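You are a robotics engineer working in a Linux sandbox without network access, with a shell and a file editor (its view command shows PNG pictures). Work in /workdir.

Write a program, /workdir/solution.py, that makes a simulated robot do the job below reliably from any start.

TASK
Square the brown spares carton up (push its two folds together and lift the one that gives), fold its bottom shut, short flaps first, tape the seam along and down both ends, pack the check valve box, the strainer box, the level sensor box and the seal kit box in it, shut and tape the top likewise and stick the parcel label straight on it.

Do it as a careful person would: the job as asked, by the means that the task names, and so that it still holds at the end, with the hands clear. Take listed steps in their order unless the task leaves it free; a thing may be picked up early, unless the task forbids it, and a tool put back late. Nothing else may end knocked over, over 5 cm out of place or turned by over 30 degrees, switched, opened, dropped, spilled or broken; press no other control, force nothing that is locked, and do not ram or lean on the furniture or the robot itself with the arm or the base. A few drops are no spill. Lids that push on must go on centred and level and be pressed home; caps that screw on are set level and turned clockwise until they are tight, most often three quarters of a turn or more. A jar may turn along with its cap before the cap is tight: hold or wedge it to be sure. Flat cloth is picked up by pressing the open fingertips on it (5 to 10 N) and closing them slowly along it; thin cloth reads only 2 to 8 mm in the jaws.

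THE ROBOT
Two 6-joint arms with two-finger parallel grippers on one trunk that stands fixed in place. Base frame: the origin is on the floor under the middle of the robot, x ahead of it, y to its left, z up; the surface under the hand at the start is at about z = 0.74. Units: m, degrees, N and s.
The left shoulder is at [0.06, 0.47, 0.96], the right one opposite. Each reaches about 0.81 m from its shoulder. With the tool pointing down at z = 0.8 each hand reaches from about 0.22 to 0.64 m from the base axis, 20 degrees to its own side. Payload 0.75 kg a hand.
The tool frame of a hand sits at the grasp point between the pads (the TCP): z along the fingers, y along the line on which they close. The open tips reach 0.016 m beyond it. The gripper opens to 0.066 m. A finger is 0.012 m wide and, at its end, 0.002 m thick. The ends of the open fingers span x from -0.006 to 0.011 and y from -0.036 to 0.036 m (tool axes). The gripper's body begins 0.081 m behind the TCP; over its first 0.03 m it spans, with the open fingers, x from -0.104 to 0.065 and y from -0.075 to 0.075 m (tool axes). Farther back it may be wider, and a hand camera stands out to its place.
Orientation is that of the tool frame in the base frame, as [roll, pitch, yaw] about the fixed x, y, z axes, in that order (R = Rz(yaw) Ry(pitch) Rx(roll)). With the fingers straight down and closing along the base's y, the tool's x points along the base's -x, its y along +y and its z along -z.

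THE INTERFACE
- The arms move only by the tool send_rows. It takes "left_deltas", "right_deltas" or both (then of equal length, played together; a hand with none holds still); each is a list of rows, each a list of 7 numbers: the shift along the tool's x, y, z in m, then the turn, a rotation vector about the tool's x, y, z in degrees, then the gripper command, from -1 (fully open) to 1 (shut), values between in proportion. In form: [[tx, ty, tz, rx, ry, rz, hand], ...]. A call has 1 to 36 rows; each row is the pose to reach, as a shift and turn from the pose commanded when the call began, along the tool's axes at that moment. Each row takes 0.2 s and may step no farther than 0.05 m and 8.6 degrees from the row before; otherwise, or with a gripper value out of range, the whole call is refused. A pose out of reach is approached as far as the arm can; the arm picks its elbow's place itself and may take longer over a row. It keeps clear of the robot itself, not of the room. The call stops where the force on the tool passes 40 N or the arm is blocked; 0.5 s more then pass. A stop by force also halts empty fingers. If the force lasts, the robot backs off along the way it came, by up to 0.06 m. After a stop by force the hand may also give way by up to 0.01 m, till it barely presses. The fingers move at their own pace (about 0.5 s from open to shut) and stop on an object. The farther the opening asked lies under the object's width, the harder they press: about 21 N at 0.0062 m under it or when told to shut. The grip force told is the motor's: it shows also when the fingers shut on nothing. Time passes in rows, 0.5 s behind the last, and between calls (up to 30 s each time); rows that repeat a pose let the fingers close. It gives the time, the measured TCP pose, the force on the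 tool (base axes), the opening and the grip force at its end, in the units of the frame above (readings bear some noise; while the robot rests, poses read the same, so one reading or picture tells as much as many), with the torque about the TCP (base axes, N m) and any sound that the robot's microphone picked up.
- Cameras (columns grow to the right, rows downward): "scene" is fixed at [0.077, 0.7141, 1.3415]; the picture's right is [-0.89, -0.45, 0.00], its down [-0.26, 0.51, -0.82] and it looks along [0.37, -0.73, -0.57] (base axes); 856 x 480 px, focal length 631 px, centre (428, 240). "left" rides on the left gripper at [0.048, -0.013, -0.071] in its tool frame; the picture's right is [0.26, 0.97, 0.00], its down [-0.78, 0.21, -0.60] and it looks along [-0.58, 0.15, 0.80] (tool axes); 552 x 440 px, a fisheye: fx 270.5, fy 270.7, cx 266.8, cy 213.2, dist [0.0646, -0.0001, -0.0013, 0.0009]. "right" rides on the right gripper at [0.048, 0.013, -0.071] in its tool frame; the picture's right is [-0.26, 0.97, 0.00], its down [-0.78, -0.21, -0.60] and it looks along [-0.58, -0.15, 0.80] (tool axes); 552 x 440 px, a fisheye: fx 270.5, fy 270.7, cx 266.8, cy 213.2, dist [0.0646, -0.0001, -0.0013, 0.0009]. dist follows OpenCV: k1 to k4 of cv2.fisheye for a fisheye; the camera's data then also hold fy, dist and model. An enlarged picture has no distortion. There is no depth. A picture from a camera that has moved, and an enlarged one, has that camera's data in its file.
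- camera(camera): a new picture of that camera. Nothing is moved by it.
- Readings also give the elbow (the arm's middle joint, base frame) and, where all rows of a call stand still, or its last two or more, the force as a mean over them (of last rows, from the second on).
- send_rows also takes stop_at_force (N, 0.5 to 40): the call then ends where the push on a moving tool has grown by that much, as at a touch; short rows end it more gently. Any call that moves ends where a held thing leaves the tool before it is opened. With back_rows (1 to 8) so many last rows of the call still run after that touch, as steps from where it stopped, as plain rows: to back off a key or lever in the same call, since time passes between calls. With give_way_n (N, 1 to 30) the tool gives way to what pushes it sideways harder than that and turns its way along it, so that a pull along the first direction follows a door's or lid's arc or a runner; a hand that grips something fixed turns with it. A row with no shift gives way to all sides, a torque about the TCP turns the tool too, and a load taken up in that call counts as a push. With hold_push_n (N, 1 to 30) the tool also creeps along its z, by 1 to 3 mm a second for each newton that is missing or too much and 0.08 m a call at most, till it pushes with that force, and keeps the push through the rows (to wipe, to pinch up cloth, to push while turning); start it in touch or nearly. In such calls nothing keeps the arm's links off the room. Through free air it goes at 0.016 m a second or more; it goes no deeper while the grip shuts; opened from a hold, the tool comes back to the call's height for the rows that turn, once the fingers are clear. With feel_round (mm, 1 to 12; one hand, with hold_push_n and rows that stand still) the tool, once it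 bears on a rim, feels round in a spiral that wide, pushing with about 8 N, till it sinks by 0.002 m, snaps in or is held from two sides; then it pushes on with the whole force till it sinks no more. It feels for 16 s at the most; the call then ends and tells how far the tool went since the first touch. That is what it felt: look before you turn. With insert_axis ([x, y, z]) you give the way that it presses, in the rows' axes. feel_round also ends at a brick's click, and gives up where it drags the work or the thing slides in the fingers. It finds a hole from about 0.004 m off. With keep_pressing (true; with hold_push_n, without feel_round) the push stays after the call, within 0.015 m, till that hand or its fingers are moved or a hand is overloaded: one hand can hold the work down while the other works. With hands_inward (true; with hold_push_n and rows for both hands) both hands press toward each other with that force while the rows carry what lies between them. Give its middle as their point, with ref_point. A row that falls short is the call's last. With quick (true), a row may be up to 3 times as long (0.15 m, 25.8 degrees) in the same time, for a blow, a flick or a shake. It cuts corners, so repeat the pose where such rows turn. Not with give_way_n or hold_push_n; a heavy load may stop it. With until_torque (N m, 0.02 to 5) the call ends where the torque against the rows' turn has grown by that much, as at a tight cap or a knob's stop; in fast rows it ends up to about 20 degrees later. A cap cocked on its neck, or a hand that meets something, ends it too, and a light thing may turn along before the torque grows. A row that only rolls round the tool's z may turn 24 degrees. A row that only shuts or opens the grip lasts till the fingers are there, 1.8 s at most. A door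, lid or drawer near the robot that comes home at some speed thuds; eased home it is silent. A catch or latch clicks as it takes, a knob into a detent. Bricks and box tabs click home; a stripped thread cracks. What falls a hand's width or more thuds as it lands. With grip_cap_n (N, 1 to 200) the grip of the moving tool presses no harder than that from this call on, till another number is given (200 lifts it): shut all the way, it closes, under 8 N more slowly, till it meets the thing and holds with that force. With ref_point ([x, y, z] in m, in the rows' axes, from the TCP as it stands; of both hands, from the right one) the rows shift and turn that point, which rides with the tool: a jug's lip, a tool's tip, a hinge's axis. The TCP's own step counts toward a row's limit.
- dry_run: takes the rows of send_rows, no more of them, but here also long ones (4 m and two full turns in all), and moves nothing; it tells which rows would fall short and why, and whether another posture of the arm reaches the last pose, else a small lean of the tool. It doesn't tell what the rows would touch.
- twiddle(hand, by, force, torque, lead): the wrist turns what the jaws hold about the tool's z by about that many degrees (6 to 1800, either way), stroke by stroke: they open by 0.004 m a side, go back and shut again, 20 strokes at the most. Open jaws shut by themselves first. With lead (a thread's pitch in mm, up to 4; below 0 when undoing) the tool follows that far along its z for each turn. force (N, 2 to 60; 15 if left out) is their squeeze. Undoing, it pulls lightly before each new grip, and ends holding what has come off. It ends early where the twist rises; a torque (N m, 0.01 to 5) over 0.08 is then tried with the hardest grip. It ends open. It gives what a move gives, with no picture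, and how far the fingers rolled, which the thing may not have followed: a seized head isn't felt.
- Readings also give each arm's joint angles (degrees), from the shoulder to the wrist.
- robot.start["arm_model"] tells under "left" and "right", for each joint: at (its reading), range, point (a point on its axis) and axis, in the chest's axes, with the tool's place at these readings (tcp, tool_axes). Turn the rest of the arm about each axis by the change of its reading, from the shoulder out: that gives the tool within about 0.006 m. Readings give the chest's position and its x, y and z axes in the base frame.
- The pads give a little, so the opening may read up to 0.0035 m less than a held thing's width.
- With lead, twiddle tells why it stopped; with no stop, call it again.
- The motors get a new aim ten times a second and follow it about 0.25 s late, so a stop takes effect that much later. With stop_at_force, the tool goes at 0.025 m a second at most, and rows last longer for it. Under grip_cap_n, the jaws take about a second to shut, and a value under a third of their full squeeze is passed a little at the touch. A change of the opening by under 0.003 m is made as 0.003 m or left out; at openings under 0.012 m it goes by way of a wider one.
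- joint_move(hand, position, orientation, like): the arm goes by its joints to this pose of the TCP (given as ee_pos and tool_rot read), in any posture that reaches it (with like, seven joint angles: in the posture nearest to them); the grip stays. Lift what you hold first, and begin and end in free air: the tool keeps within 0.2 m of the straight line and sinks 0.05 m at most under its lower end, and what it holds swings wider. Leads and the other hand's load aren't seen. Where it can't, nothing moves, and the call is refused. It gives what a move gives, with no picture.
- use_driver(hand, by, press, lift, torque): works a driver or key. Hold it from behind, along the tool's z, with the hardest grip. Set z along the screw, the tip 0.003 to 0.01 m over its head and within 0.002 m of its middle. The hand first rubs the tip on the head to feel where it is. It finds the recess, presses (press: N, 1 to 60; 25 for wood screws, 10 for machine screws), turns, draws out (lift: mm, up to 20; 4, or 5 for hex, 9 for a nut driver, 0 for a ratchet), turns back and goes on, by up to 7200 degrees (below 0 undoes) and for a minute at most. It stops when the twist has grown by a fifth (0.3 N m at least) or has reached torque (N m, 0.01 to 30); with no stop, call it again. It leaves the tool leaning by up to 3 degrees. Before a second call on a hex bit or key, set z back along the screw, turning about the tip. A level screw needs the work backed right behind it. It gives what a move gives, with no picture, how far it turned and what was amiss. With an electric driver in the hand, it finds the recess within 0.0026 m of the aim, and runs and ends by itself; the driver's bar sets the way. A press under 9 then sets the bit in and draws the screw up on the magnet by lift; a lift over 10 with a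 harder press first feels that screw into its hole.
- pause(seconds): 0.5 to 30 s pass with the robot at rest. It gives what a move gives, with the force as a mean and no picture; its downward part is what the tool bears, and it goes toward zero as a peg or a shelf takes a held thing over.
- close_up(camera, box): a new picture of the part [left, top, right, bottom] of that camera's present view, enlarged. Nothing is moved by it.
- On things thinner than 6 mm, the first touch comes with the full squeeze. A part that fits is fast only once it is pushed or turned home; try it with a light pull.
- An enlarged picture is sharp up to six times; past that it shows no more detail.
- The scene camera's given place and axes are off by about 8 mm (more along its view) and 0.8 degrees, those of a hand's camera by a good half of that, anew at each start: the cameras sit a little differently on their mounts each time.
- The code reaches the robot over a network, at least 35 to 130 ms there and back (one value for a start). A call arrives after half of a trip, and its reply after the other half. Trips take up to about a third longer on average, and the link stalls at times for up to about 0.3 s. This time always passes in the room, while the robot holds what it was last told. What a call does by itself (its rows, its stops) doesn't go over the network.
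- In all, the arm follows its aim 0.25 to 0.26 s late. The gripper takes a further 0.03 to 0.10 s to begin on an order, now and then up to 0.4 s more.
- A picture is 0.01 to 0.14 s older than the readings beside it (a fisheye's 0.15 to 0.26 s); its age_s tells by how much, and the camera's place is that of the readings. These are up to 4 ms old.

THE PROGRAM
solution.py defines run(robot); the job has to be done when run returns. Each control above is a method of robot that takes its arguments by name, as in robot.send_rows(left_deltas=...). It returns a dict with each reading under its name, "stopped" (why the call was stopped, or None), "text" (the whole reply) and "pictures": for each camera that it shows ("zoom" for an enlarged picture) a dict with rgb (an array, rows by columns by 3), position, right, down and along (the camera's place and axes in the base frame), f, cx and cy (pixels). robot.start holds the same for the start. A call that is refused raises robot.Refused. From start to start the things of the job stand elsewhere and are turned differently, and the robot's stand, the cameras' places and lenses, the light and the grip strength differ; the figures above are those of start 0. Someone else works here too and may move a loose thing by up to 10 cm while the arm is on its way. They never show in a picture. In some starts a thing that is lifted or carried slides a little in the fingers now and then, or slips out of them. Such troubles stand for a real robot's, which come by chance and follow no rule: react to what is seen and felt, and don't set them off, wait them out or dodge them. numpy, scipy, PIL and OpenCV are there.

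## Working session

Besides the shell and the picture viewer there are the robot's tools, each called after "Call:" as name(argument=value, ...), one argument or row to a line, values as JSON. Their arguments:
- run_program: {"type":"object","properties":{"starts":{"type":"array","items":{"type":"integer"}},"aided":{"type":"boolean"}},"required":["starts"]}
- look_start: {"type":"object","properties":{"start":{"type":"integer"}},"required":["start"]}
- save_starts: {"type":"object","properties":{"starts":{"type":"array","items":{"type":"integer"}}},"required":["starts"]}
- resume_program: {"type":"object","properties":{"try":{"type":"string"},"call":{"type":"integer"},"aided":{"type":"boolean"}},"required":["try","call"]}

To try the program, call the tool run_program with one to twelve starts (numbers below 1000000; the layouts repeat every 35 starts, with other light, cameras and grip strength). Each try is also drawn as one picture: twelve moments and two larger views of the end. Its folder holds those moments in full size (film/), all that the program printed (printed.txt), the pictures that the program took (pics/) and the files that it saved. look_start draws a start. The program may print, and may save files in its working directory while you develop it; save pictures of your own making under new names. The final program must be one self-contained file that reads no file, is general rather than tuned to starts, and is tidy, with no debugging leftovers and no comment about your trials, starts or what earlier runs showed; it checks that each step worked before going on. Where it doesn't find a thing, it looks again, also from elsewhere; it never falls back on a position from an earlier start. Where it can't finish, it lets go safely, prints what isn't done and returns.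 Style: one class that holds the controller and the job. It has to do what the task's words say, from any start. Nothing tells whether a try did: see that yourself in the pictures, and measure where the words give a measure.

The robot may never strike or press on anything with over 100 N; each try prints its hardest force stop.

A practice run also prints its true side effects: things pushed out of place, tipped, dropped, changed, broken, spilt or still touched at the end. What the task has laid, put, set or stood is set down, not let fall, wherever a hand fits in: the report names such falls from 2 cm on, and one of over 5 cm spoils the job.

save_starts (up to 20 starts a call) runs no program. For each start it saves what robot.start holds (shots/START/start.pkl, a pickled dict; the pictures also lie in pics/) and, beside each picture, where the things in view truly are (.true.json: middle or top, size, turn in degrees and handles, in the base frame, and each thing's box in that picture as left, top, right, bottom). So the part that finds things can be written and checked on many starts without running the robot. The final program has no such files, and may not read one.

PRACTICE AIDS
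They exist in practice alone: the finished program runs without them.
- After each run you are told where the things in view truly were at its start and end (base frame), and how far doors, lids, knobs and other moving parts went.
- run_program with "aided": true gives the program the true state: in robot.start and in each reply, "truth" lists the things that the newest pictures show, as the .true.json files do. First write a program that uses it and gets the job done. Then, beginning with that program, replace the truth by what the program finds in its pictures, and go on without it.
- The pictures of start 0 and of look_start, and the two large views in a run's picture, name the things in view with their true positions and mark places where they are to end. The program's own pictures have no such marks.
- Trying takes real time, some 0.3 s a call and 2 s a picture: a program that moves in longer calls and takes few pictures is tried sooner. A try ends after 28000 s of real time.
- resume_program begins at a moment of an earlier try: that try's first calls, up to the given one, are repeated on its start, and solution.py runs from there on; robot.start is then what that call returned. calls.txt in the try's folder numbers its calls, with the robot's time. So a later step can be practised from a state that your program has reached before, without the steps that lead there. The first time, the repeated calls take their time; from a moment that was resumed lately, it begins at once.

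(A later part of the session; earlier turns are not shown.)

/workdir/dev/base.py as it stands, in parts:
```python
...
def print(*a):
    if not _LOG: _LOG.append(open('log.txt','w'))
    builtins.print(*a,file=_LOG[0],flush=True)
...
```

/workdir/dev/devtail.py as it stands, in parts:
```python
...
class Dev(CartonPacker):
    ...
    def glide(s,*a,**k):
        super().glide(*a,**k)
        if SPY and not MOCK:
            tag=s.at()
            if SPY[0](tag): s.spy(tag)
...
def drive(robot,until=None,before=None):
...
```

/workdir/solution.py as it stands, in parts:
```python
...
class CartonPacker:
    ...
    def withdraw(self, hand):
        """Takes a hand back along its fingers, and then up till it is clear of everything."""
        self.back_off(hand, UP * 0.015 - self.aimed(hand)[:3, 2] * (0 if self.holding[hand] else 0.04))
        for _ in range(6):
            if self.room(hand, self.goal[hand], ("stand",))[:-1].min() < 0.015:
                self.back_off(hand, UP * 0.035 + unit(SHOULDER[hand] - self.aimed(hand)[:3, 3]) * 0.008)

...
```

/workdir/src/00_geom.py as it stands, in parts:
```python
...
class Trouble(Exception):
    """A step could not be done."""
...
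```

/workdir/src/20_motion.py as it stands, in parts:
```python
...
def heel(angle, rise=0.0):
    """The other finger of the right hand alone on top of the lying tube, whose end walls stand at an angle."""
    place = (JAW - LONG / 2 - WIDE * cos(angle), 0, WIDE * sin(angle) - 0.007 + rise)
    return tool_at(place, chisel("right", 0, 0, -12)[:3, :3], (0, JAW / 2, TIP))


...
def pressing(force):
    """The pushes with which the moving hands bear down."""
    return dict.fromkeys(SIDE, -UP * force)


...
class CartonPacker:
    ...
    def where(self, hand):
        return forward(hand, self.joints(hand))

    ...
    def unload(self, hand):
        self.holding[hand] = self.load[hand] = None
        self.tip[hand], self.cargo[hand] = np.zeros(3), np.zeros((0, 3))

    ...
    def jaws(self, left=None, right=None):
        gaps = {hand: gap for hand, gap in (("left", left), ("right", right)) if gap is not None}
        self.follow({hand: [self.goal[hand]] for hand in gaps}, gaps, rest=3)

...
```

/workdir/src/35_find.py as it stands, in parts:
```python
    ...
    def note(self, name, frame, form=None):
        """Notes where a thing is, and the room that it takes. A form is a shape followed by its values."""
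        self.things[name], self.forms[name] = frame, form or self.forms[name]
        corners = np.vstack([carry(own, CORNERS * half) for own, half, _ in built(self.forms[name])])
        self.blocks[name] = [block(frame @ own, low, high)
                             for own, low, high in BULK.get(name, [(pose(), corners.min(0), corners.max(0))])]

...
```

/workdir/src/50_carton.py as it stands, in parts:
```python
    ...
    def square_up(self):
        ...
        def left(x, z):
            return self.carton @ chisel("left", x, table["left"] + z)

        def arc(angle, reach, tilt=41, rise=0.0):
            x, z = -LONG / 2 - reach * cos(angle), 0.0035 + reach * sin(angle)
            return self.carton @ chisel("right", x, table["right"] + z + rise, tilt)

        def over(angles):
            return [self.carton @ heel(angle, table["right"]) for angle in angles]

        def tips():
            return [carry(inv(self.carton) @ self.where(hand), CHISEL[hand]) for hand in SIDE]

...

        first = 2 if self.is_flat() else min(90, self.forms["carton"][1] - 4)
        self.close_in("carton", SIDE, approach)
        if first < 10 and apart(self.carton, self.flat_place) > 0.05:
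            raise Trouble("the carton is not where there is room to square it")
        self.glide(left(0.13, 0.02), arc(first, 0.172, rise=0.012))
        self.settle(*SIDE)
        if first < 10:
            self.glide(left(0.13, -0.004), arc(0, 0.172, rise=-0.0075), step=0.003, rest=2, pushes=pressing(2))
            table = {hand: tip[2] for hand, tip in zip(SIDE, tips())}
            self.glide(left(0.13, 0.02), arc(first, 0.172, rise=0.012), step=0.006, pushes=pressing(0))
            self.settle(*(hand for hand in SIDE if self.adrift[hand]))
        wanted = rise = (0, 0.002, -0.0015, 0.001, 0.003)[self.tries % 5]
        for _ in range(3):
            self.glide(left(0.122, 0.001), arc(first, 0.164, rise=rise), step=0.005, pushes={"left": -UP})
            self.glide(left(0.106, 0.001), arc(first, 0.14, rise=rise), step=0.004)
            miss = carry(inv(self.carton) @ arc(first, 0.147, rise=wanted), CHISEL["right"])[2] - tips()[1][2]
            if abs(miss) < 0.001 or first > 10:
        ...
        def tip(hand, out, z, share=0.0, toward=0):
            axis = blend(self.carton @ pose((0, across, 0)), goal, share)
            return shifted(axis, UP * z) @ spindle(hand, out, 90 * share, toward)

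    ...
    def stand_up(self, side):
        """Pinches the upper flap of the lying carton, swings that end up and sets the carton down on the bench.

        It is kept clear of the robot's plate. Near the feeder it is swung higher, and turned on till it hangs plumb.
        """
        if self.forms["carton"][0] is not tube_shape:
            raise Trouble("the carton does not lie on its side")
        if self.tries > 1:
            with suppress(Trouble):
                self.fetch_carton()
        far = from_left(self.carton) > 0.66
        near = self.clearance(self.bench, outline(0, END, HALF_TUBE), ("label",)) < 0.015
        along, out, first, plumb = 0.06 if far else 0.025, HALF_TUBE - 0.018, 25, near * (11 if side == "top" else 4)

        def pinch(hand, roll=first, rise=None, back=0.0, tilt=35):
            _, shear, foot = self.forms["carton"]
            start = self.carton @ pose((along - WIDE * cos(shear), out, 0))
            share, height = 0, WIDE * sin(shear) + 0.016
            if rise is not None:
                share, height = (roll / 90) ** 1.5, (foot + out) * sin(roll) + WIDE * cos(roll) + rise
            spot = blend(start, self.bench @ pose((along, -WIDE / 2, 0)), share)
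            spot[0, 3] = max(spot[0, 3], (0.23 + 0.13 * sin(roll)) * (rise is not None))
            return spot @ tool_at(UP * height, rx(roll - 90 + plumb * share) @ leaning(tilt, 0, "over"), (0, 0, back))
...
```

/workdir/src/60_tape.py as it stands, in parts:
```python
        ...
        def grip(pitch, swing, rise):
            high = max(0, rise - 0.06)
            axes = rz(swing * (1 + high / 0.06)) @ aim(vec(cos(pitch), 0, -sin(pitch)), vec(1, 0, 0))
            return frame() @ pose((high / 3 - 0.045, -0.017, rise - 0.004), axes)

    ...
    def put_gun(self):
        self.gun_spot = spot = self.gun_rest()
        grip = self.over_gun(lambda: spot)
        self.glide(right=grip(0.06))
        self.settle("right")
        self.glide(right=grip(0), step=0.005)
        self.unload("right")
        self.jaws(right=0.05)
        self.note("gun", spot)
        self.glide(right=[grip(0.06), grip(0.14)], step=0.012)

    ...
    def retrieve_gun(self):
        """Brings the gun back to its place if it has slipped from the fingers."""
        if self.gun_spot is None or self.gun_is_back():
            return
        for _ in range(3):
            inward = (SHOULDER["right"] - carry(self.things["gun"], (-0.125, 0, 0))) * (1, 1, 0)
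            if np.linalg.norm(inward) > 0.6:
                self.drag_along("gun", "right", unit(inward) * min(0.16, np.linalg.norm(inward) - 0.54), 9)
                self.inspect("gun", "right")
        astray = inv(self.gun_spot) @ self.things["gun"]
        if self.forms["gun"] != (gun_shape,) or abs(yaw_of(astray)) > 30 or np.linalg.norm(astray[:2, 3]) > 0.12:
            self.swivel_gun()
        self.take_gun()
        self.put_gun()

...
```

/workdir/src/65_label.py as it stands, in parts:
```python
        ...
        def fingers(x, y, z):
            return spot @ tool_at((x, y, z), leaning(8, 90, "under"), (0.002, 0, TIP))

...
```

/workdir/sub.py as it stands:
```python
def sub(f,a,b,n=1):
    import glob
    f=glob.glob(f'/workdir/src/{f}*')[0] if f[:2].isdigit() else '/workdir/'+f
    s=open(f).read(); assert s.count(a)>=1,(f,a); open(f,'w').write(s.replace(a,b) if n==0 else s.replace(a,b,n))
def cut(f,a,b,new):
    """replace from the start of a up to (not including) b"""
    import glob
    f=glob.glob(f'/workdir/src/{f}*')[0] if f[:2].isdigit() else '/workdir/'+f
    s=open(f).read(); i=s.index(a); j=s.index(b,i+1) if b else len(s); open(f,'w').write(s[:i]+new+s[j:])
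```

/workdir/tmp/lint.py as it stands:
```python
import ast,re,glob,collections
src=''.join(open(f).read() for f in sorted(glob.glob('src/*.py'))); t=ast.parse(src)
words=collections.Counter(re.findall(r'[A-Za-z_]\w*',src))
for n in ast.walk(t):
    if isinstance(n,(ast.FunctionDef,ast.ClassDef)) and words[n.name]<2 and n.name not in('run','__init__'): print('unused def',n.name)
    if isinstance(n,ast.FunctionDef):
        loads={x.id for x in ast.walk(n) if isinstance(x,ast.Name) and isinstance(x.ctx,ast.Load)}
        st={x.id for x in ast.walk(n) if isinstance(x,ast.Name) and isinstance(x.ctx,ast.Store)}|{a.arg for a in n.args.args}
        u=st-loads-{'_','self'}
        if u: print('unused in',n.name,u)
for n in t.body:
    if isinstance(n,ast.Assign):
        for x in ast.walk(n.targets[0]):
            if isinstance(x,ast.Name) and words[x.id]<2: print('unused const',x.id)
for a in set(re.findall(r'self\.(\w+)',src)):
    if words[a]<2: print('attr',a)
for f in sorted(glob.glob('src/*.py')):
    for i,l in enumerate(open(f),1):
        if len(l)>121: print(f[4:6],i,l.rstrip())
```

View /workdir/tmp/ends79.png

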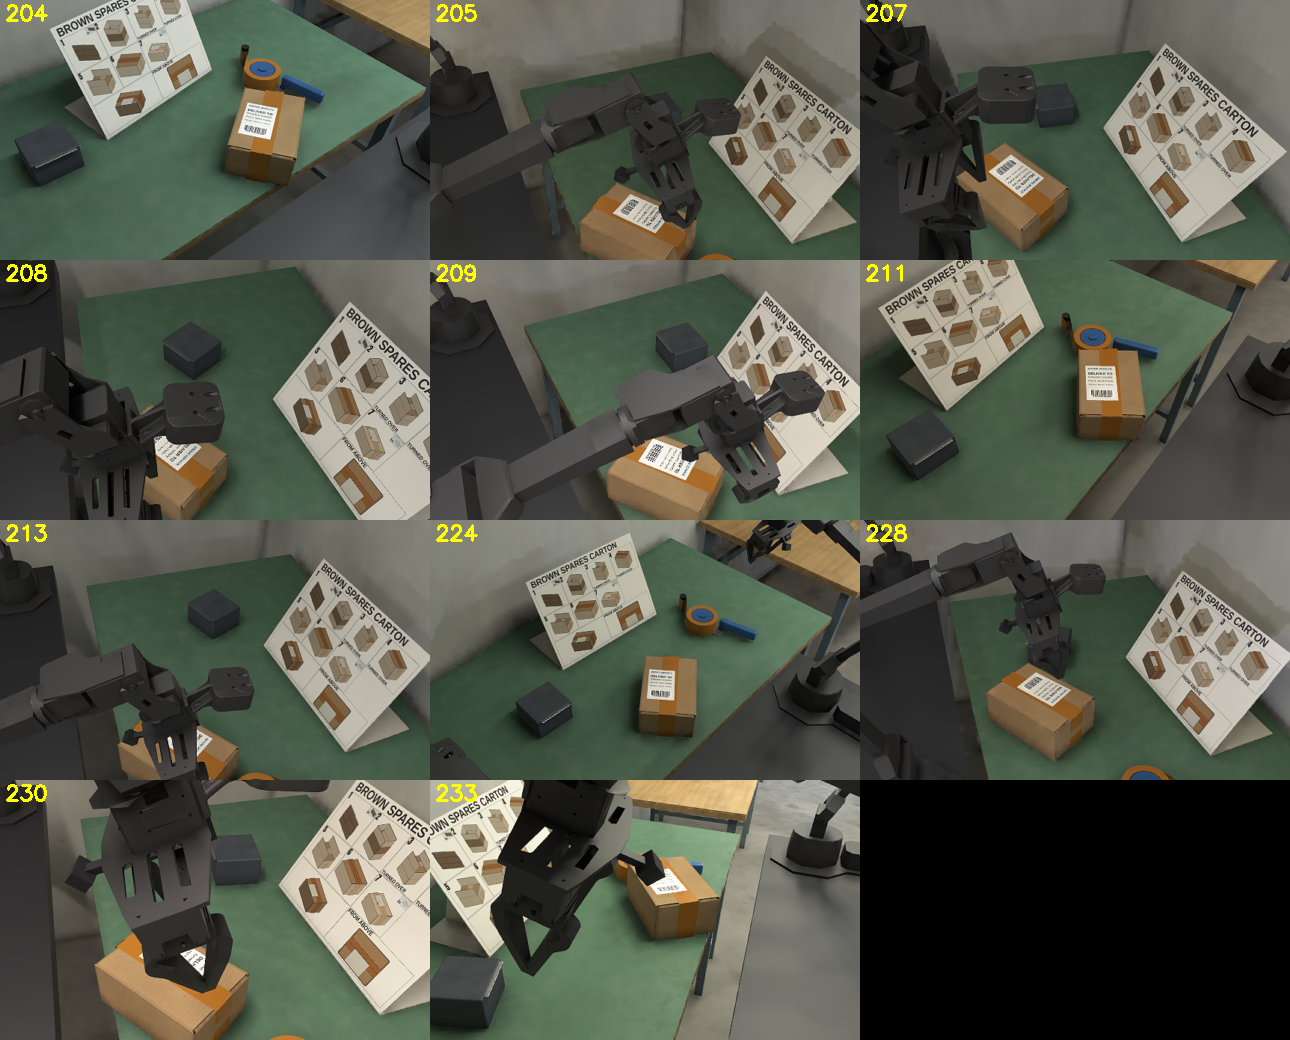

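View /workdir/runs/079_start216/film.png

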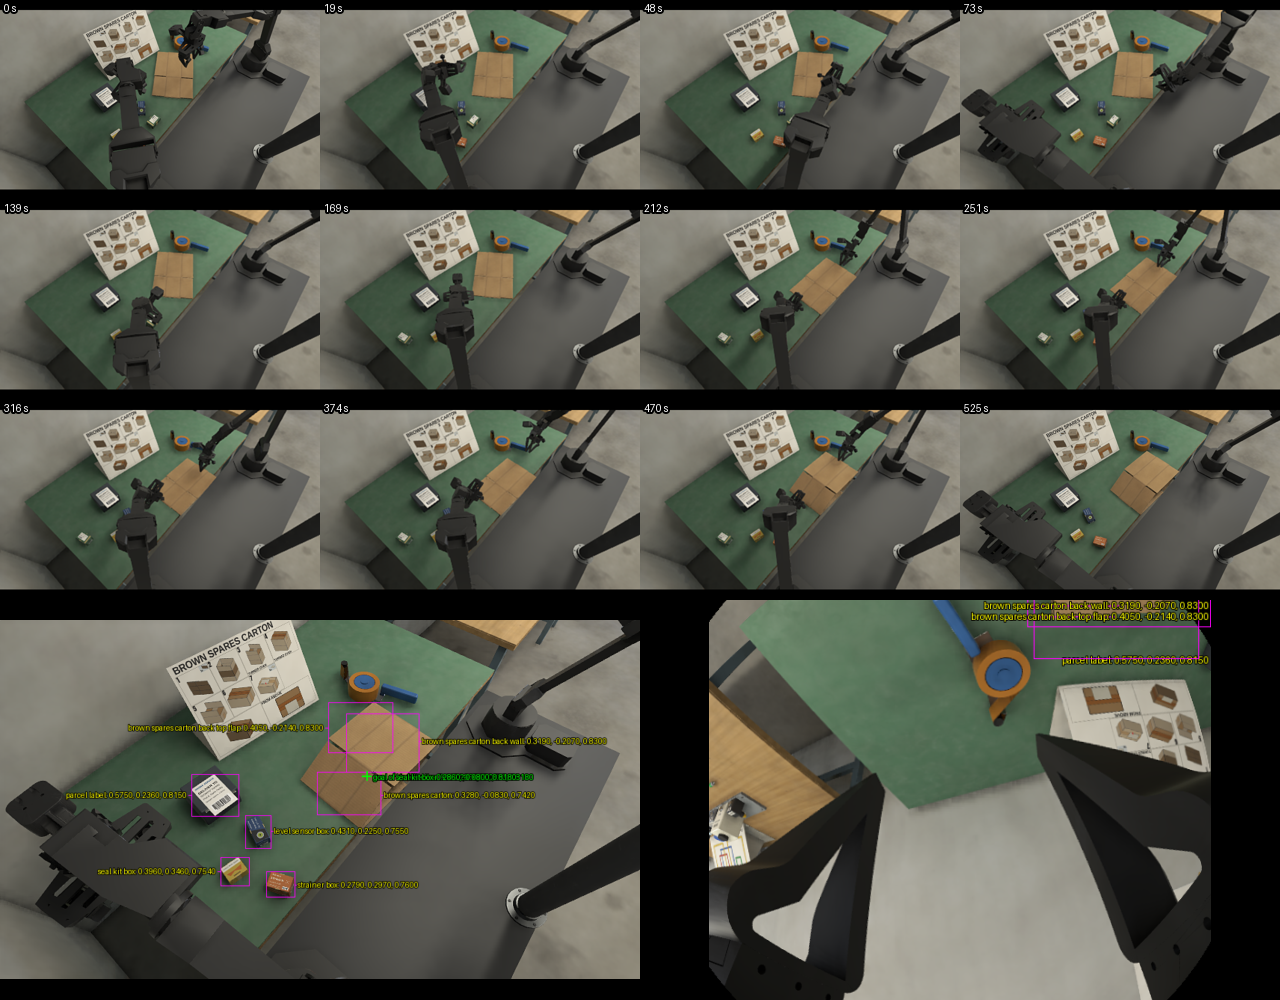

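View /workdir/runs/079_start233/film.png

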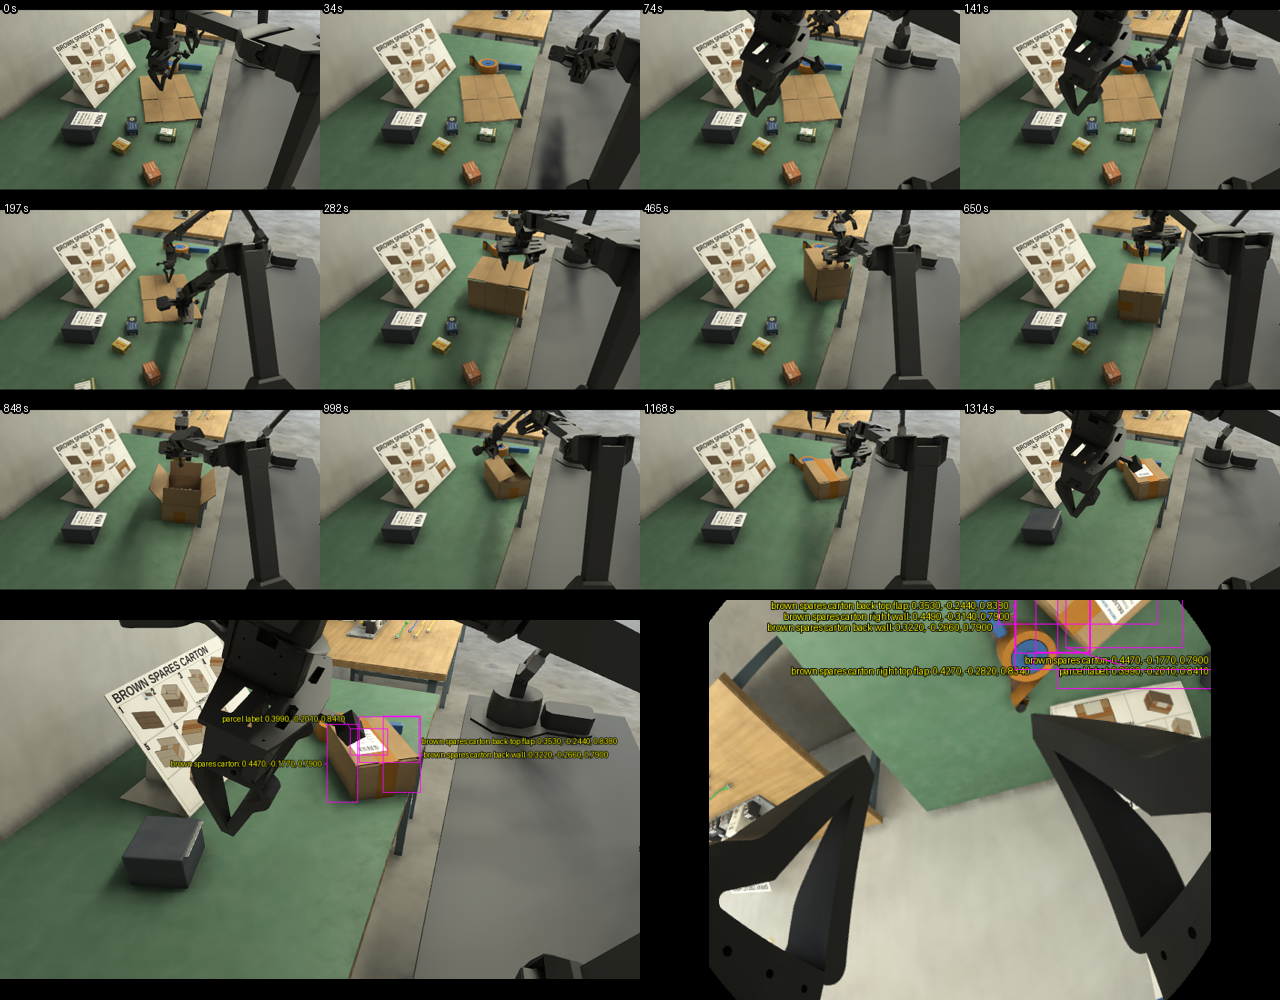

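```bash
cd /workdir; sed -n 80,231p runs/079_start216/calls.txt | awk '{printf "%s:%s:%s ",$1,$2,substr($4,1,2)}'; echo; echo;  sed -n 440,537p runs/079_start233/calls.txt | awk '{printf "%s:%s:%s ",$1,$2,substr($4,1,2)}'; python3 - <<'E'
import cv2,numpy as np,glob
F=sorted(glob.glob('runs/079_start216/film/*.png'))[6:11]
ims=[cv2.resize(cv2.imread(f)[20:300,330:760],None,fx=1.25,fy=1.25) for f in F]; print(cv2.imread(F[0]).shape)
ims+=[ims[0]*0]
cv2.imwrite('tmp/m.png',np.uint8(255*(np.vstack([np.hstack(ims[:3]),np.hstack(ims[3:])])/255)**.7))
E
```

```text
80:187.7:ca 81:189.6:se 82:190.5:se 83:192.5:se 84:198.9:se 85:201.1:se 86:202.7:se 87:204.5:se 88:204.5:ca 89:204.6:ca 90:206.8:se 91:207.8:se 92:210.4:se 93:212.0:se 94:213.8:se 95:215.2:se 96:217.0:se 97:217.8:jo 98:221.0:se 99:221.0:ca 100:221.8:jo 101:225.0:se 102:225.1:ca 103:229.2:se 104:232.3:se 105:232.4:ca 106:232.5:ca 107:234.7:se 108:235.7:se 109:238.4:se 110:240.2:se 111:242.0:se 112:244.0:se 113:245.7:se 114:247.7:se 115:249.5:se 116:251.5:se 117:255.6:se 118:259.2:se 119:261.2:se 120:263.8:se 121:268.1:se 122:274.1:se 123:282.7:pa 124:288.7:se 125:290.4:se 126:295.0:se 127:295.0:ca 128:299.1:se 129:299.1:ca 130:303.8:se 131:306.8:se 132:306.9:ca 133:307.0:ca 134:308.9:se 135:310.8:se 136:312.4:se 137:314.6:se 138:316.2:se 139:317.8:se 140:317.9:ca 141:317.9:ca 142:320.2:se 143:321.1:se 144:323.8:se 145:325.6:se 146:327.4:se 147:328.8:se 148:330.5:se 149:331.4:jo 150:335.1:se 151:335.2:ca 152:336.1:jo 153:339.3:se 154:339.3:ca 155:343.5:se 156:346.5:se 157:346.6:ca 158:346.7:ca 159:349.0:se 160:349.9:se 161:352.6:se 162:354.3:se 163:356.0:se 164:357.4:se 165:359.2:se 166:360.0:jo 167:363.1:se 168:363.1:ca 169:363.9:jo 170:367.1:se 171:367.2:ca 172:371.4:se 173:374.4:se 174:374.4:ca 175:374.5:ca 176:376.8:se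 177:377.7:se 178:380.5:se 179:382.3:se 180:384.1:se 181:385.0:se 182:386.0:se 183:386.9:se 184:388.7:se 185:390.7:se 186:394.9:se 187:398.5:se 188:400.5:se 189:403.1:se 190:407.5:se 191:413.5:se 192:422.0:pa 193:428.0:se 194:429.6:se 195:430.4:jo 196:435.0:se 197:435.0:ca 198:435.9:jo 199:440.0:se 200:440.1:ca 201:445.0:se 202:448.2:se 203:448.3:ca 204:448.4:ca 205:450.6:se 206:451.6:se 207:452.6:se 208:453.6:se 209:456.3:se 210:458.1:se 211:459.9:se 212:461.8:se 213:463.6:se 214:465.6:se 215:469.8:se 216:473.4:se 217:475.3:se 218:477.9:se 219:482.3:se 220:488.2:se 221:496.8:pa 222:502.8:se 223:504.4:se 224:509.0:se 225:509.1:ca 226:513.1:se 227:513.2:ca 228:515.3:se 229:517.1:se 230:521.9:se 231:524.9:se 

440:1122.1:se 441:1123.2:se 442:1124.8:se 443:1127.7:se 444:1129.0:se 445:1130.6:se 446:1132.0:se 447:1133.9:se 448:1134.9:jo 449:1138.1:se 450:1139.9:se 451:1141.0:se 452:1142.1:se 453:1143.1:se 454:1144.8:se 455:1147.6:se 456:1148.4:jo 457:1149.9:se 458:1150.0:ca 459:1150.9:jo 460:1157.6:se 461:1157.7:ca 462:1162.0:se 463:1162.2:ca 464:1165.1:se 465:1165.2:ca 466:1166.5:se 467:1168.3:se 468:1172.1:se 469:1174.0:se 470:1175.1:se 471:1177.5:se 472:1180.5:se 473:1181.4:jo 474:1182.7:se 475:1182.8:ca 476:1183.7:jo 477:1190.2:se 478:1190.3:ca 479:1192.0:se 480:1192.2:ca 481:1195.8:se 482:1196.0:ca 483:1200.1:se 484:1204.0:se 485:1204.1:ca 486:1206.0:se 487:1208.3:se 488:1209.3:se 489:1211.2:se 490:1215.8:se 491:1219.3:se 492:1221.0:se 493:1222.0:se 494:1224.3:se 495:1226.1:se 496:1227.2:se 497:1228.3:se 498:1232.0:se 499:1233.4:se 500:1234.5:se 501:1235.6:se 502:1237.0:se 503:1238.7:se 504:1242.7:se 505:1244.6:se 506:1245.8:se 507:1247.1:se 508:1248.6:se 509:1249.8:se 510:1251.1:se 511:1252.5:se 512:1253.8:se 513:1255.4:se 514:1256.9:se 515:1258.1:se 516:1259.6:se 517:1261.0:se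 518:1262.3:se 519:1263.9:se 520:1265.4:se 521:1267.3:se 522:1273.2:se 523:1273.3:ca 524:1275.4:se 525:1275.5:ca 526:1278.7:se 527:1280.5:se 528:1288.1:se 529:1289.9:se 530:1291.0:se 531:1294.2:se 532:1295.7:se 533:1299.2:se 534:1305.3:se 535:1305.5:ca 536:1311.5:se 537:1313.5:se (400, 640, 3)
```

View /workdir/tmp/m.png

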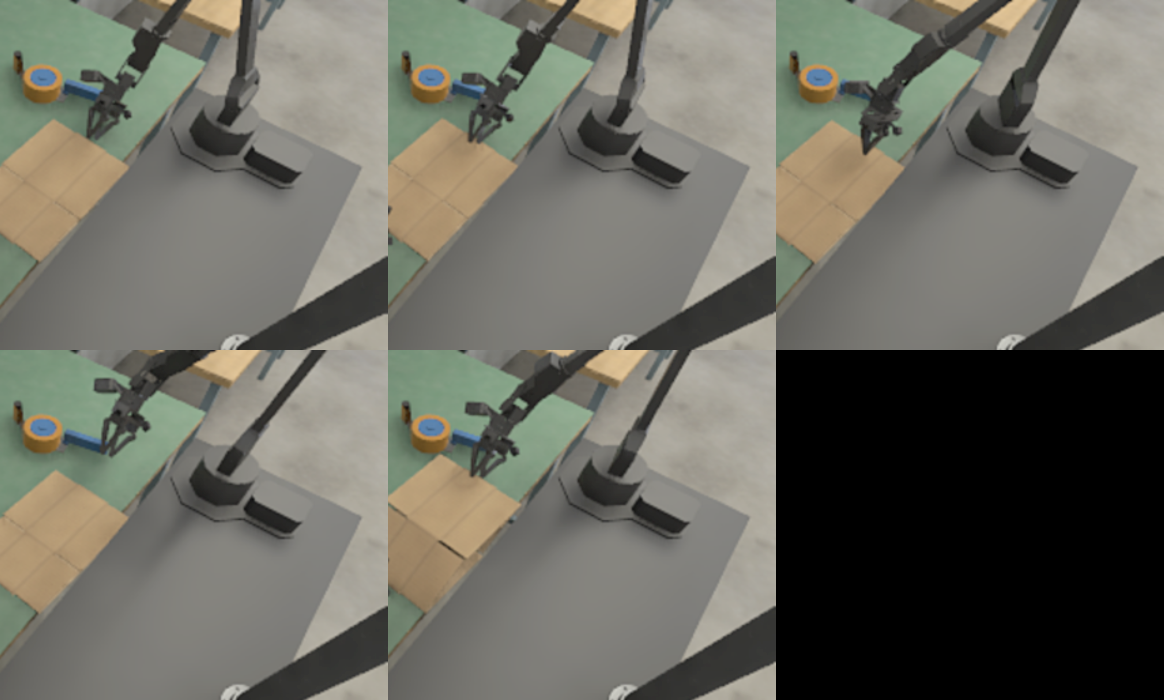

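```bash
cd /workdir; export OMP_NUM_THREADS=1; cp -r src old/src_1312; cat > tmp/e40.py <<'E'
from sub import *
sub('50','''            self.glide(left(0.13, -0.004), arc(0, 0.172, rise=-0.0075), step=0.003, rest=2, pushes=pressing(2))
''','''            for _ in range(5):
                low = [max(-0.004, tip[2] - 0.007) for tip in tips()]
                self.glide(left(0.13, low[0]), arc(0, 0.172, rise=low[1] - 0.0035), step=0.003, rest=2,
                           pushes=pressing(2))
''')
sub('50','''heel(angle, table["right"])''','''heel(angle, min(table["right"], 0.003))''')
sub('60','''        self.glide(right=grip(0), step=0.005)
        self.unload("right")
''','''        with suppress(Trouble):
            self.glide(right=grip(0), step=0.005)
        if np.linalg.norm((self.where("right") - grip(0))[:3, 3]) > 0.018:
            raise Trouble("the tape gun does not get down to its place")
        self.note("gun", spot)
        self.unload("right")
''')
sub('60','''        self.jaws(right=0.05)
        self.note("gun", spot)
''','''        self.jaws(right=0.05)
''')
sub('60','''        """Brings the gun back to its place if it has slipped from the fingers."""
''','''        """Brings the gun back to its place if it is still held, or has slipped from the fingers."""
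        if self.holding["right"]:
            self.put_gun()
''')
E
PYTHONPATH=. python3 tmp/e40.py; cat > dev/z9.py <<'E'
TRIES=2
def run(robot):
    SPY.append(lambda tag: tag[:6]=='square' and int(tag[8:]) in range(35,58))
    drive(robot,until='square')
E
./mk dev/z9.py
```

```text
(no output)
```

Call:
run_program(
  starts=[216],
  aided=true,
)

```text
start 216: the program ran to its end; ended at 289 s after 149 calls; force stops 3, the hardest at 41 N; side effects: none; picture: runs/080_start216/film.png
truly, at the start (base frame, m): brown spares carton middle [0.383, -0.119, 0.742], turned -56.0 degrees; check valve box middle [0.303, 0.163, 0.757], turned 92.0 degrees; brown spares carton inside top [0.348, -0.142, 0.818], turned -56.0 degrees; strainer box middle [0.279, 0.297, 0.76], turned -156.0 degrees; level sensor box middle [0.407, 0.147, 0.755], turned -46.0 degrees; seal kit box middle [0.396, 0.346, 0.754], turned 78.0 degrees; parcel label middle [0.575, 0.236, 0.815], turned -97.0 degrees; brown spares carton left bottom flap middle [0.295, -0.136, 0.748], turned to 0.0 degrees (shut 90.0, open 0.0); brown spares carton left wall middle [0.363, -0.09, 0.748], turned to 2.0 degrees (shut 90.0, open 0.0); brown spares carton front bottom flap middle [0.311, -0.167, 0.742], turned to 0.0 degrees (shut 90.0, open 0.0); brown spares carton left top flap middle [0.431, -0.044, 0.748], turned to 0.0 degrees (shut 90.0, open 0.0); label feeder middle [0.601, 0.233, 0.777], turned -97.0 degrees; brown spares carton front top flap middle [0.454, -0.071, 0.742], turned to 0.0 degrees (shut 90.0, open 0.0); brown spares carton back bottom flap middle [0.395, -0.292, 0.751], turned to 0.0 degrees (shut 90.0, open 0.0); brown spares carton back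 wall middle [0.466, -0.243, 0.751], turned to 178.0 degrees (shut 90.0, open 0.0); brown spares carton back top flap middle [0.538, -0.195, 0.751], turned to 0.0 degrees (shut 90.0, open 0.0)
truly, at the end (base frame, m): brown spares carton middle [0.337, -0.102, 0.742], turned -95.0 degrees; check valve box middle [0.516, 0.464, 0.757], turned -170.0 degrees; strainer box middle [0.279, 0.297, 0.76], turned -156.0 degrees; level sensor box middle [0.43, 0.224, 0.755], turned -21.0 degrees; seal kit box middle [0.396, 0.346, 0.754], turned 78.0 degrees; parcel label middle [0.575, 0.236, 0.815], turned -97.0 degrees; brown spares carton back bottom flap middle [0.252, -0.088, 0.895], turned to 0.0 degrees (shut 90.0, open 0.0); brown spares carton back wall middle [0.338, -0.096, 0.895], turned to 87.6 degrees (shut 90.0, open 0.0); brown spares carton back top flap middle [0.424, -0.103, 0.895], turned to 0.0 degrees (shut 90.0, open 0.0); brown spares carton right bottom flap middle [0.245, -0.203, 0.819], turned to 0.1 degrees (shut 90.0, open 0.0); brown spares carton left bottom flap middle [0.265, 0.02, 0.819], turned to 0.0 degrees (shut 90.0, open 0.0); brown spares carton right wall middle [0.327, -0.21, 0.819], turned to 92.4 degrees (shut 90.0, open 0.0); brown spares carton left wall middle [0.347, 0.012, 0.819], turned to 92.4 degrees (shut 90.0, open 0.0); brown spares carton right top flap middle [0.409, -0.218, 0.819], turned to -0.0 degrees (shut 90.0, open 0.0); brown spares carton left top flap middle [0.429, 0.005, 0.819], turned to 0.0 degrees (shut 90.0, open 0.0); brown spares carton front bottom flap middle [0.251, -0.094, 0.742], turned to 0.1 degrees (shut 90.0, open 0.0)
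truly, parts that move: brown spares carton left bottom flap turns from 90 (shut) to 0 (open) degrees: 0 at the start, 0 to 0 on the way, 0 at the end; brown spares carton left wall turns from 90 (shut) to 0 (open) degrees: 2 at the start, 2 to 135.1 on the way, 92.4 at the end; brown spares carton front bottom flap turns from 90 (shut) to 0 (open) degrees: 0 at the start, 0 to 0.1 on the way, 0.1 at the end; brown spares carton left top flap turns from 90 (shut) to 0 (open) degrees: 0 at the start, 0 to 0 on the way, 0 at the end; brown spares carton front top flap turns from 90 (shut) to 0 (open) degrees: 0 at the start, 0 to 0.1 on the way, 0.1 at the end; brown spares carton back bottom flap turns from 90 (shut) to 0 (open) degrees: 0 at the start, 0 to 0 on the way, 0 at the end; brown spares carton back wall turns from 90 (shut) to 0 (open) degrees: 178 at the start, 45 to 178 on the way, 87.6 at the end; brown spares carton back top flap turns from 90 (shut) to 0 (open) degrees: 0 at the start, 0 to 0 on the way, 0 at the end
Trouble: stopped in row 4 (right hand): the force on the tool passed its limit at 40 N (the readings are from after the stop); the commanded pose is now the measured one.
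```

```bash
cd /workdir; cut -c1-130 runs/080_start216/log.txt; ./mk final
```

```text
 [10] carto sur 53/22/14 err -4,2,-11,-1
 [46] leafl sur 60/12/6
 [46] label sur 65/5/4 err -5,3,4,-0
 [46] gun sur 72/20/23 err 5,-1,-0,0
 [46] check sur 67/11/15 err -3,-5,1,-1
 [46] strai sur 60/60/19 err -5,3,1,0
 [46] level sur 59/15/22 err 7,2,-1,-1
 [46] seal  sur 37/2/4 err 1,-7,-1,-0
== survey tries 1 call 46 t 104 wall 101
 places [(0.39, -0.12, 124), (0.33, -0.08, 86), (0.33, -0.06, 100)] edge 0.228
 [48] check clo 74 mv 2,-1,-1 err -1,-5,2,-1
 [50] check con 76 mv -0,0,0 err -1,-5,0,-1
 lag take_b 1
 lag releas 3
 [61] level clo 53/61/28/24 mv 1,-0,-1 err 9,2,-4,-2
 [65] level con 51/51/35/10 mv 0,2,1 err 9,4,-3,-1
 lag take_b 2
 lag releas 3
 [79] carto clo 77 mv -1,0,0 err -4,-3,-1,0
 [89] carto clo 77 mv -4,-10,-1 err -1,-7,-1,-0
 STOP 95 square_u34 stopped in row 3 (right hand): the force on the tool passed its limit at 41 N (the readings are from after the
 STOP 96 square_u34 stopped in row 4 (right hand): the force on the tool passed its limit at 40 N (the readings are from after the
 TROUBLE 96 stopped in row 4 (right hand): the force on the tool passed its limit  ['open_tub2212', 'square_u1426', 'glide2412']
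 [105] carto ins 84 mv -0,2,-0 err -1,-5,2,-0
 places [(0.34, -0.08, 85), (0.34, -0.08, 85), (0.33, -0.06, 100)] edge 0.228
 [109] carto clo 76 mv 1,-4,-0 err -0,-9,-1,-1
 STOP 114 square_u34 stopped in row 3 (right hand): the force on the tool passed its limit at 40 N (the readings are from after th
  <118> square_u37 le -3,-5,8 re 0,-4,1 C 0,9,3 y1 t0 w2 B./0/0/0 T./0/0/-0  
  <123> square_u41 le 2,-1,-1 re -2,1,-0 C 0,9,3 y1 t0 w2 B./0/0/0 T./0/0/-0  
  <125> square_u42 le 6,-5,-1 re -6,-1,-2 C 3,8,3 y1 t0 w2 B./0/0/0 T./0/0/-0  
  <127> square_u41 le -1,-0,-1 re -2,0,-3 C 2,8,3 y1 t0 w2 B./0/0/0 T./0/0/-0  
  <129> square_u42 le 5,-2,-1 re -7,-1,-2 C 1,7,3 y1 t0 w2 B./0/0/0 T./0/0/-0  
  <131> square_u49 le 6,-5,-1 re -8,-2,-5 C 2,6,3 y-0 t0 w31 B./0/0/0 T./0/0/-0  
  <133> square_u53 le 6,-5,-1 re -3,-2,2 C 1,5,4 y1 t1 w89 B./0/0/0 T./0/0/-0  
  <135> square_u54 le 5,-5,-1 re -4,-3,1 C 1,5,4 y1 t1 w88 B./0/0/0 T./0/0/-0  
  <137> square_u55 le 5,-5,-2 re 1,-4,13 C 0,5,4 y1 t1 w90 B./0/0/0 T./0/0/-0  
  <139> square_u57 le -0,0,-2 re 1,-4,12 C 0,5,3 y1 t0 w90 B./0/0/0 T./0/0/-0  
 [149] carto ins 90 mv -19,-1,1 err -1,-4,3,-0 form [92] w92 B./0/0/0 T0/0/0/-0
== square tries 2 call 149 t 288 wall 293
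```

```bash
cd /workdir; export OMP_NUM_THREADS=1; cat > tmp/e41.py <<'E'
from sub import *
sub('50','''            for _ in range(5):
                low = [max(-0.004, tip[2] - 0.007) for tip in tips()]
''','''            for _ in range(6):
                low = [np.clip(tip[2] - 0.005, -0.004, 0.011) for tip in tips()]
''')
E
PYTHONPATH=. python3 tmp/e41.py; ./mockall "6" "23"; ./mk final; python3 tmp/lint.py; cp solution.py old/final_1355.py; diff old/final_1312.py solution.py
```

```text
6 ok t=1167
23 ok t=1178

 6 places [(0.38, -0.12, 124), (0.38, -0.09, 93), (0.36, -0.05, 100)] edge 0.22 tapet {r stand tape_sea: -4} 
 23 places [(0.4, -0.04, 116), (0.36, -0.03, 100), (0.34, -0.03, 93)] edge 0.275 places [(0.4, -0.04, 116), (0.38, -0.09, 93), (0.36, -0.05, 100)] edge 0.275 tapet {r stand tape_sea: -4} 
unused in spread {'some'}
unused in pinch {'hand'}
unused in pinch {'hand'}
1404c1404
<             return [self.carton @ heel(angle, table["right"]) for angle in angles]
---
>             return [self.carton @ heel(angle, min(table["right"], 0.003)) for angle in angles]
1424c1424,1427
<             self.glide(left(0.13, -0.004), arc(0, 0.172, rise=-0.0075), step=0.003, rest=2, pushes=pressing(2))
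---
>             for _ in range(6):
>                 low = [np.clip(tip[2] - 0.005, -0.004, 0.011) for tip in tips()]
>                 self.glide(left(0.13, low[0]), arc(0, 0.172, rise=low[1] - 0.0035), step=0.003, rest=2,
>                            pushes=pressing(2))
1916c1919,1923
<         self.glide(right=grip(0), step=0.005)
---
>         with suppress(Trouble):
>             self.glide(right=grip(0), step=0.005)
>         if np.linalg.norm((self.where("right") - grip(0))[:3, 3]) > 0.018:
>             raise Trouble("the tape gun does not get down to its place")
>         self.note("gun", spot)
1919d1925
<         self.note("gun", spot)
1927c1933,1935
<         """Brings the gun back to its place if it has slipped from the fingers."""
---
>         """Brings the gun back to its place if it is still held, or has slipped from the fingers."""
>         if self.holding["right"]:
>             self.put_gun()
```

Call:
run_program(
  starts=[210,212,215,217,219,220,225,229,231,237,251,268],
)

```text
start 210: the program ran to its end; ended at 1247 s after 515 calls; force stops 0; side effects: none; picture: runs/081_start210/film.png
truly, at the start (base frame, m): brown spares carton middle [0.31, -0.121, 0.742], turned -75.0 degrees; check valve box middle [0.313, 0.17, 0.757], turned 12.0 degrees; brown spares carton inside top [0.269, -0.132, 0.818], turned -75.0 degrees; strainer box middle [0.3, 0.299, 0.76], turned 171.0 degrees; level sensor box middle [0.412, 0.125, 0.755], turned 141.0 degrees; seal kit box middle [0.465, -0.036, 0.754], turned 97.0 degrees; parcel label middle [0.538, 0.152, 0.815], turned -55.0 degrees; brown spares carton back top flap middle [0.433, -0.243, 0.751], turned to 0.0 degrees (shut 90.0, open 0.0); brown spares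 carton back wall middle [0.349, -0.266, 0.751], turned to 178.0 degrees (shut 90.0, open 0.0); brown spares carton front top flap middle [0.393, -0.098, 0.742], turned to 0.0 degrees (shut 90.0, open 0.0); brown spares carton back bottom flap middle [0.266, -0.289, 0.751], turned to 0.0 degrees (shut 90.0, open 0.0); brown spares carton left top flap middle [0.38, -0.066, 0.748], turned to 0.0 degrees (shut 90.0, open 0.0); brown spares carton left wall middle [0.301, -0.087, 0.748], turned to 2.0 degrees (shut 90.0, open 0.0); brown spares carton front bottom flap middle [0.227, -0.144, 0.742], turned to 0.0 degrees (shut 90.0, open 0.0); brown spares carton left bottom flap middle [0.221, -0.109, 0.748], turned to 0.0 degrees (shut 90.0, open 0.0); label feeder middle [0.56, 0.167, 0.777], turned -55.0 degrees
truly, at the end (base frame, m): brown spares carton middle [0.433, -0.168, 0.79], turned -54.0 degrees; parcel label middle [0.387, -0.196, 0.84], turned -146.0 degrees; brown spares carton right top flap middle [0.415, -0.274, 0.834], turned to 90.0 degrees (shut 90.0, open 0.0); brown spares carton back top flap middle [0.341, -0.237, 0.838], turned to 90.0 degrees (shut 90.0, open 0.0); blue tape gun middle [0.448, -0.491, 0.769], turned 32.0 degrees; brown spares carton right wall middle [0.437, -0.304, 0.79], turned to 89.3 degrees (shut 90.0, open 0.0); brown spares carton back wall middle [0.31, -0.259, 0.79], turned to 90.7 degrees (shut 90.0, open 0.0)
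truly, parts that move: brown spares carton back top flap turns from 90 (shut) to 0 (open) degrees: 0 at the start, -72.8 to 90.3 on the way, 90 at the end; brown spares carton back wall turns from 90 (shut) to 0 (open) degrees: 178 at the start, 45 to 178 on the way, 90.7 at the end; brown spares carton front top flap turns from 90 (shut) to 0 (open) degrees: 0 at the start, -73 to 90.4 on the way, 90.3 at the end; brown spares carton back bottom flap turns from 90 (shut) to 0 (open) degrees: 0 at the start, -15.7 to 90.3 on the way, 90 at the end; brown spares carton left top flap turns from 90 (shut) to 0 (open) degrees: 0 at the start, 0 to 145.5 on the way, 90 at the end; brown spares carton left wall turns from 90 (shut) to 0 (open) degrees: 2 at the start, 2 to 135.1 on the way, 89.3 at the end; brown spares carton front bottom flap turns from 90 (shut) to 0 (open) degrees: 0 at the start, -1.5 to 90.3 on the way, 90 at the end; brown spares carton left bottom flap turns from 90 (shut) to 0 (open) degrees: 0 at the start, 0 to 144.3 on the way, 89.7 at the end
Done: find the things.
Trouble: the check valve is no longer where it was.
Done: square the carton up.
Done: stand it bottom up.
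Done: fold the bottom's short flaps.
Done: shut and tape the bottom.
Done: put the tape gun aside.
Done: lay the carton on its side.
Done: stand it upright.
Done: open it wide.
Done: pack the boxes.
Done: fold the top's short flaps.
Done: shut and tape the top.
Done: stick the label on.
Done: put the tape gun back.

start 212: the program ran to its end; ended at 1308 s after 550 calls; force stops 0; side effects: none; picture: runs/081_start212/film.png
truly, at the start (base frame, m): brown spares carton middle [0.376, -0.163, 0.742], turned -68.0 degrees; check valve box middle [0.332, 0.113, 0.757], turned 26.0 degrees; brown spares carton inside top [0.337, -0.179, 0.818], turned -68.0 degrees; strainer box middle [0.499, 0.136, 0.76], turned 89.0 degrees; level sensor box middle [0.535, -0.015, 0.755], turned 51.0 degrees; seal kit box middle [0.362, 0.281, 0.754], turned 95.0 degrees; parcel label middle [0.617, 0.18, 0.815], turned -127.0 degrees; brown spares carton left bottom flap middle [0.287, -0.162, 0.748], turned to 0.0 degrees (shut 90.0, open 0.0); brown spares carton left wall middle [0.363, -0.131, 0.748], turned to 2.0 degrees (shut 90.0, open 0.0); brown spares carton front bottom flap middle [0.296, -0.196, 0.742], turned to 0.0 degrees (shut 90.0, open 0.0); brown spares carton left top flap middle [0.439, -0.1, 0.748], turned to 0.0 degrees (shut 90.0, open 0.0); brown spares carton front top flap middle [0.456, -0.131, 0.742], turned to 0.0 degrees (shut 90.0, open 0.0); label feeder middle [0.638, 0.165, 0.777], turned -127.0 degrees; brown spares carton back bottom flap middle [0.353, -0.335, 0.751], turned to 0.0 degrees (shut 90.0, open 0.0); brown spares carton back wall middle [0.433, -0.302, 0.751], turned to 178.0 degrees (shut 90.0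, open 0.0); brown spares carton back top flap middle [0.513, -0.269, 0.751], turned to 0.0 degrees (shut 90.0, open 0.0)
truly, at the end (base frame, m): brown spares carton middle [0.449, -0.181, 0.79], turned -55.0 degrees; parcel label middle [0.403, -0.206, 0.84], turned -145.0 degrees; brown spares carton right top flap middle [0.429, -0.285, 0.834], turned to 90.0 degrees (shut 90.0, open 0.0); brown spares carton back top flap middle [0.355, -0.248, 0.838], turned to 90.0 degrees (shut 90.0, open 0.0); blue tape gun middle [0.469, -0.483, 0.769], turned 12.0 degrees; brown spares carton right wall middle [0.451, -0.316, 0.79], turned to 89.8 degrees (shut 90.0, open 0.0); brown spares carton back wall middle [0.324, -0.27, 0.79], turned to 90.2 degrees (shut 90.0, open 0.0); brown spares carton front top flap middle [0.418, -0.203, 0.838], turned to 90.3 degrees (shut 90.0, open 0.0)
truly, parts that move: brown spares carton left bottom flap turns from 90 (shut) to 0 (open) degrees: 0 at the start, 0 to 143.2 on the way, 89.7 at the end; brown spares carton left wall turns from 90 (shut) to 0 (open) degrees: 2 at the start, 2 to 135 on the way, 89.8 at the end; brown spares carton front bottom flap turns from 90 (shut) to 0 (open) degrees: 0 at the start, -1.3 to 90.4 on the way, 90 at the end; brown spares carton left top flap turns from 90 (shut) to 0 (open) degrees: 0 at the start, 0 to 142.9 on the way, 90 at the end; brown spares carton front top flap turns from 90 (shut) to 0 (open) degrees: 0 at the start, -66.5 to 90.3 on the way, 90.3 at the end; brown spares carton back bottom flap turns from 90 (shut) to 0 (open) degrees: 0 at the start, -13.3 to 90.3 on the way, 90 at the end; brown spares carton back wall turns from 90 (shut) to 0 (open) degrees: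 178 at the start, 45 to 178 on the way, 90.2 at the end; brown spares carton back top flap turns from 90 (shut) to 0 (open) degrees: 0 at the start, -70 to 90.3 on the way, 90 at the end
Done: find the things.
Done: square the carton up.
Done: stand it bottom up.
Done: fold the bottom's short flaps.
Done: shut and tape the bottom.
Done: put the tape gun aside.
Done: lay the carton on its side.
Done: stand it upright.
Done: open it wide.
Done: pack the boxes.
Done: fold the top's short flaps.
Done: shut and tape the top.
Done: stick the label on.
Done: put the tape gun back.

start 215: the program ran to its end; ended at 1355 s after 587 calls; force stops 0; side effects: none; picture: runs/081_start215/film.png
truly, at the start (base frame, m): brown spares carton middle [0.413, -0.105, 0.742], turned -58.0 degrees; check valve box middle [0.31, 0.074, 0.757], turned -7.0 degrees; brown spares carton inside top [0.378, -0.128, 0.818], turned -58.0 degrees; strainer box middle [0.603, 0.164, 0.76], turned 20.0 degrees; level sensor box middle [0.354, 0.213, 0.755], turned 88.0 degrees; seal kit box middle [0.503, 0.161, 0.754], turned 14.0 degrees; parcel label middle [0.485, 0.315, 0.815], turned -114.0 degrees; brown spares carton left bottom flap middle [0.325, -0.12, 0.748], turned to 0.0 degrees (shut 90.0, open 0.0); brown spares carton front bottom flap middle [0.34, -0.151, 0.742], turned to 0.0 degrees (shut 90.0, open 0.0); brown spares carton left wall middle [0.394, -0.076, 0.748], turned to 2.0 degrees (shut 90.0, open 0.0); brown spares carton back bottom flap middle [0.42, -0.278, 0.751], turned to 0.0 degrees (shut 90.0, open 0.0); brown spares carton left top flap middle [0.464, -0.032, 0.748], turned to 0.0 degrees (shut 90.0, open 0.0); brown spares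 carton back wall middle [0.493, -0.232, 0.751], turned to 178.0 degrees (shut 90.0, open 0.0); brown spares carton front top flap middle [0.486, -0.059, 0.742], turned to 0.0 degrees (shut 90.0, open 0.0); brown spares carton right bottom flap middle [0.442, -0.306, 0.744], turned to -0.0 degrees (shut 90.0, open 0.0); label feeder middle [0.508, 0.304, 0.777], turned -114.0 degrees
truly, at the end (base frame, m): brown spares carton middle [0.442, -0.181, 0.79], turned -56.0 degrees; parcel label middle [0.395, -0.209, 0.844], turned -147.0 degrees; brown spares carton right top flap middle [0.421, -0.286, 0.834], turned to 90.0 degrees (shut 90.0, open 0.0); brown spares carton back top flap middle [0.348, -0.248, 0.838], turned to 89.9 degrees (shut 90.0, open 0.0); brown spares carton right wall middle [0.442, -0.318, 0.79], turned to 89.4 degrees (shut 90.0, open 0.0); blue tape gun middle [0.479, -0.457, 0.769], turned 17.0 degrees; brown spares carton back wall middle [0.316, -0.27, 0.79], turned to 90.6 degrees (shut 90.0, open 0.0)
truly, parts that move: brown spares carton left bottom flap turns from 90 (shut) to 0 (open) degrees: 0 at the start, 0 to 147.2 on the way, 89.7 at the end; brown spares carton front bottom flap turns from 90 (shut) to 0 (open) degrees: 0 at the start, -0.6 to 90.4 on the way, 90 at the end; brown spares carton left wall turns from 90 (shut) to 0 (open) degrees: 2 at the start, 2 to 135 on the way, 89.4 at the end; brown spares carton back bottom flap turns from 90 (shut) to 0 (open) degrees: 0 at the start, -9.1 to 90.4 on the way, 90 at the end; brown spares carton left top flap turns from 90 (shut) to 0 (open) degrees: 0 at the start, 0 to 144.6 on the way, 90 at the end; brown spares carton back wall turns from 90 (shut) to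 0 (open) degrees: 178 at the start, 45 to 178 on the way, 90.6 at the end; brown spares carton front top flap turns from 90 (shut) to 0 (open) degrees: 0 at the start, -70.8 to 90.3 on the way, 90.3 at the end; brown spares carton right bottom flap turns from 90 (shut) to 0 (open) degrees: -0 at the start, -0 to 149 on the way, 89.7 at the end
Done: find the things.
Done: square the carton up.
Done: stand it bottom up.
Done: fold the bottom's short flaps.
Done: shut and tape the bottom.
Done: put the tape gun aside.
Done: lay the carton on its side.
Done: stand it upright.
Done: open it wide.
Trouble: the seal kit is no longer where it was.
Done: pack the boxes.
Done: fold the top's short flaps.
Done: shut and tape the top.
Done: stick the label on.
Done: put the tape gun back.

start 217: the program ran to its end; ended at 630 s after 279 calls; force stops 0; side effects: none; picture: runs/081_start217/film.png
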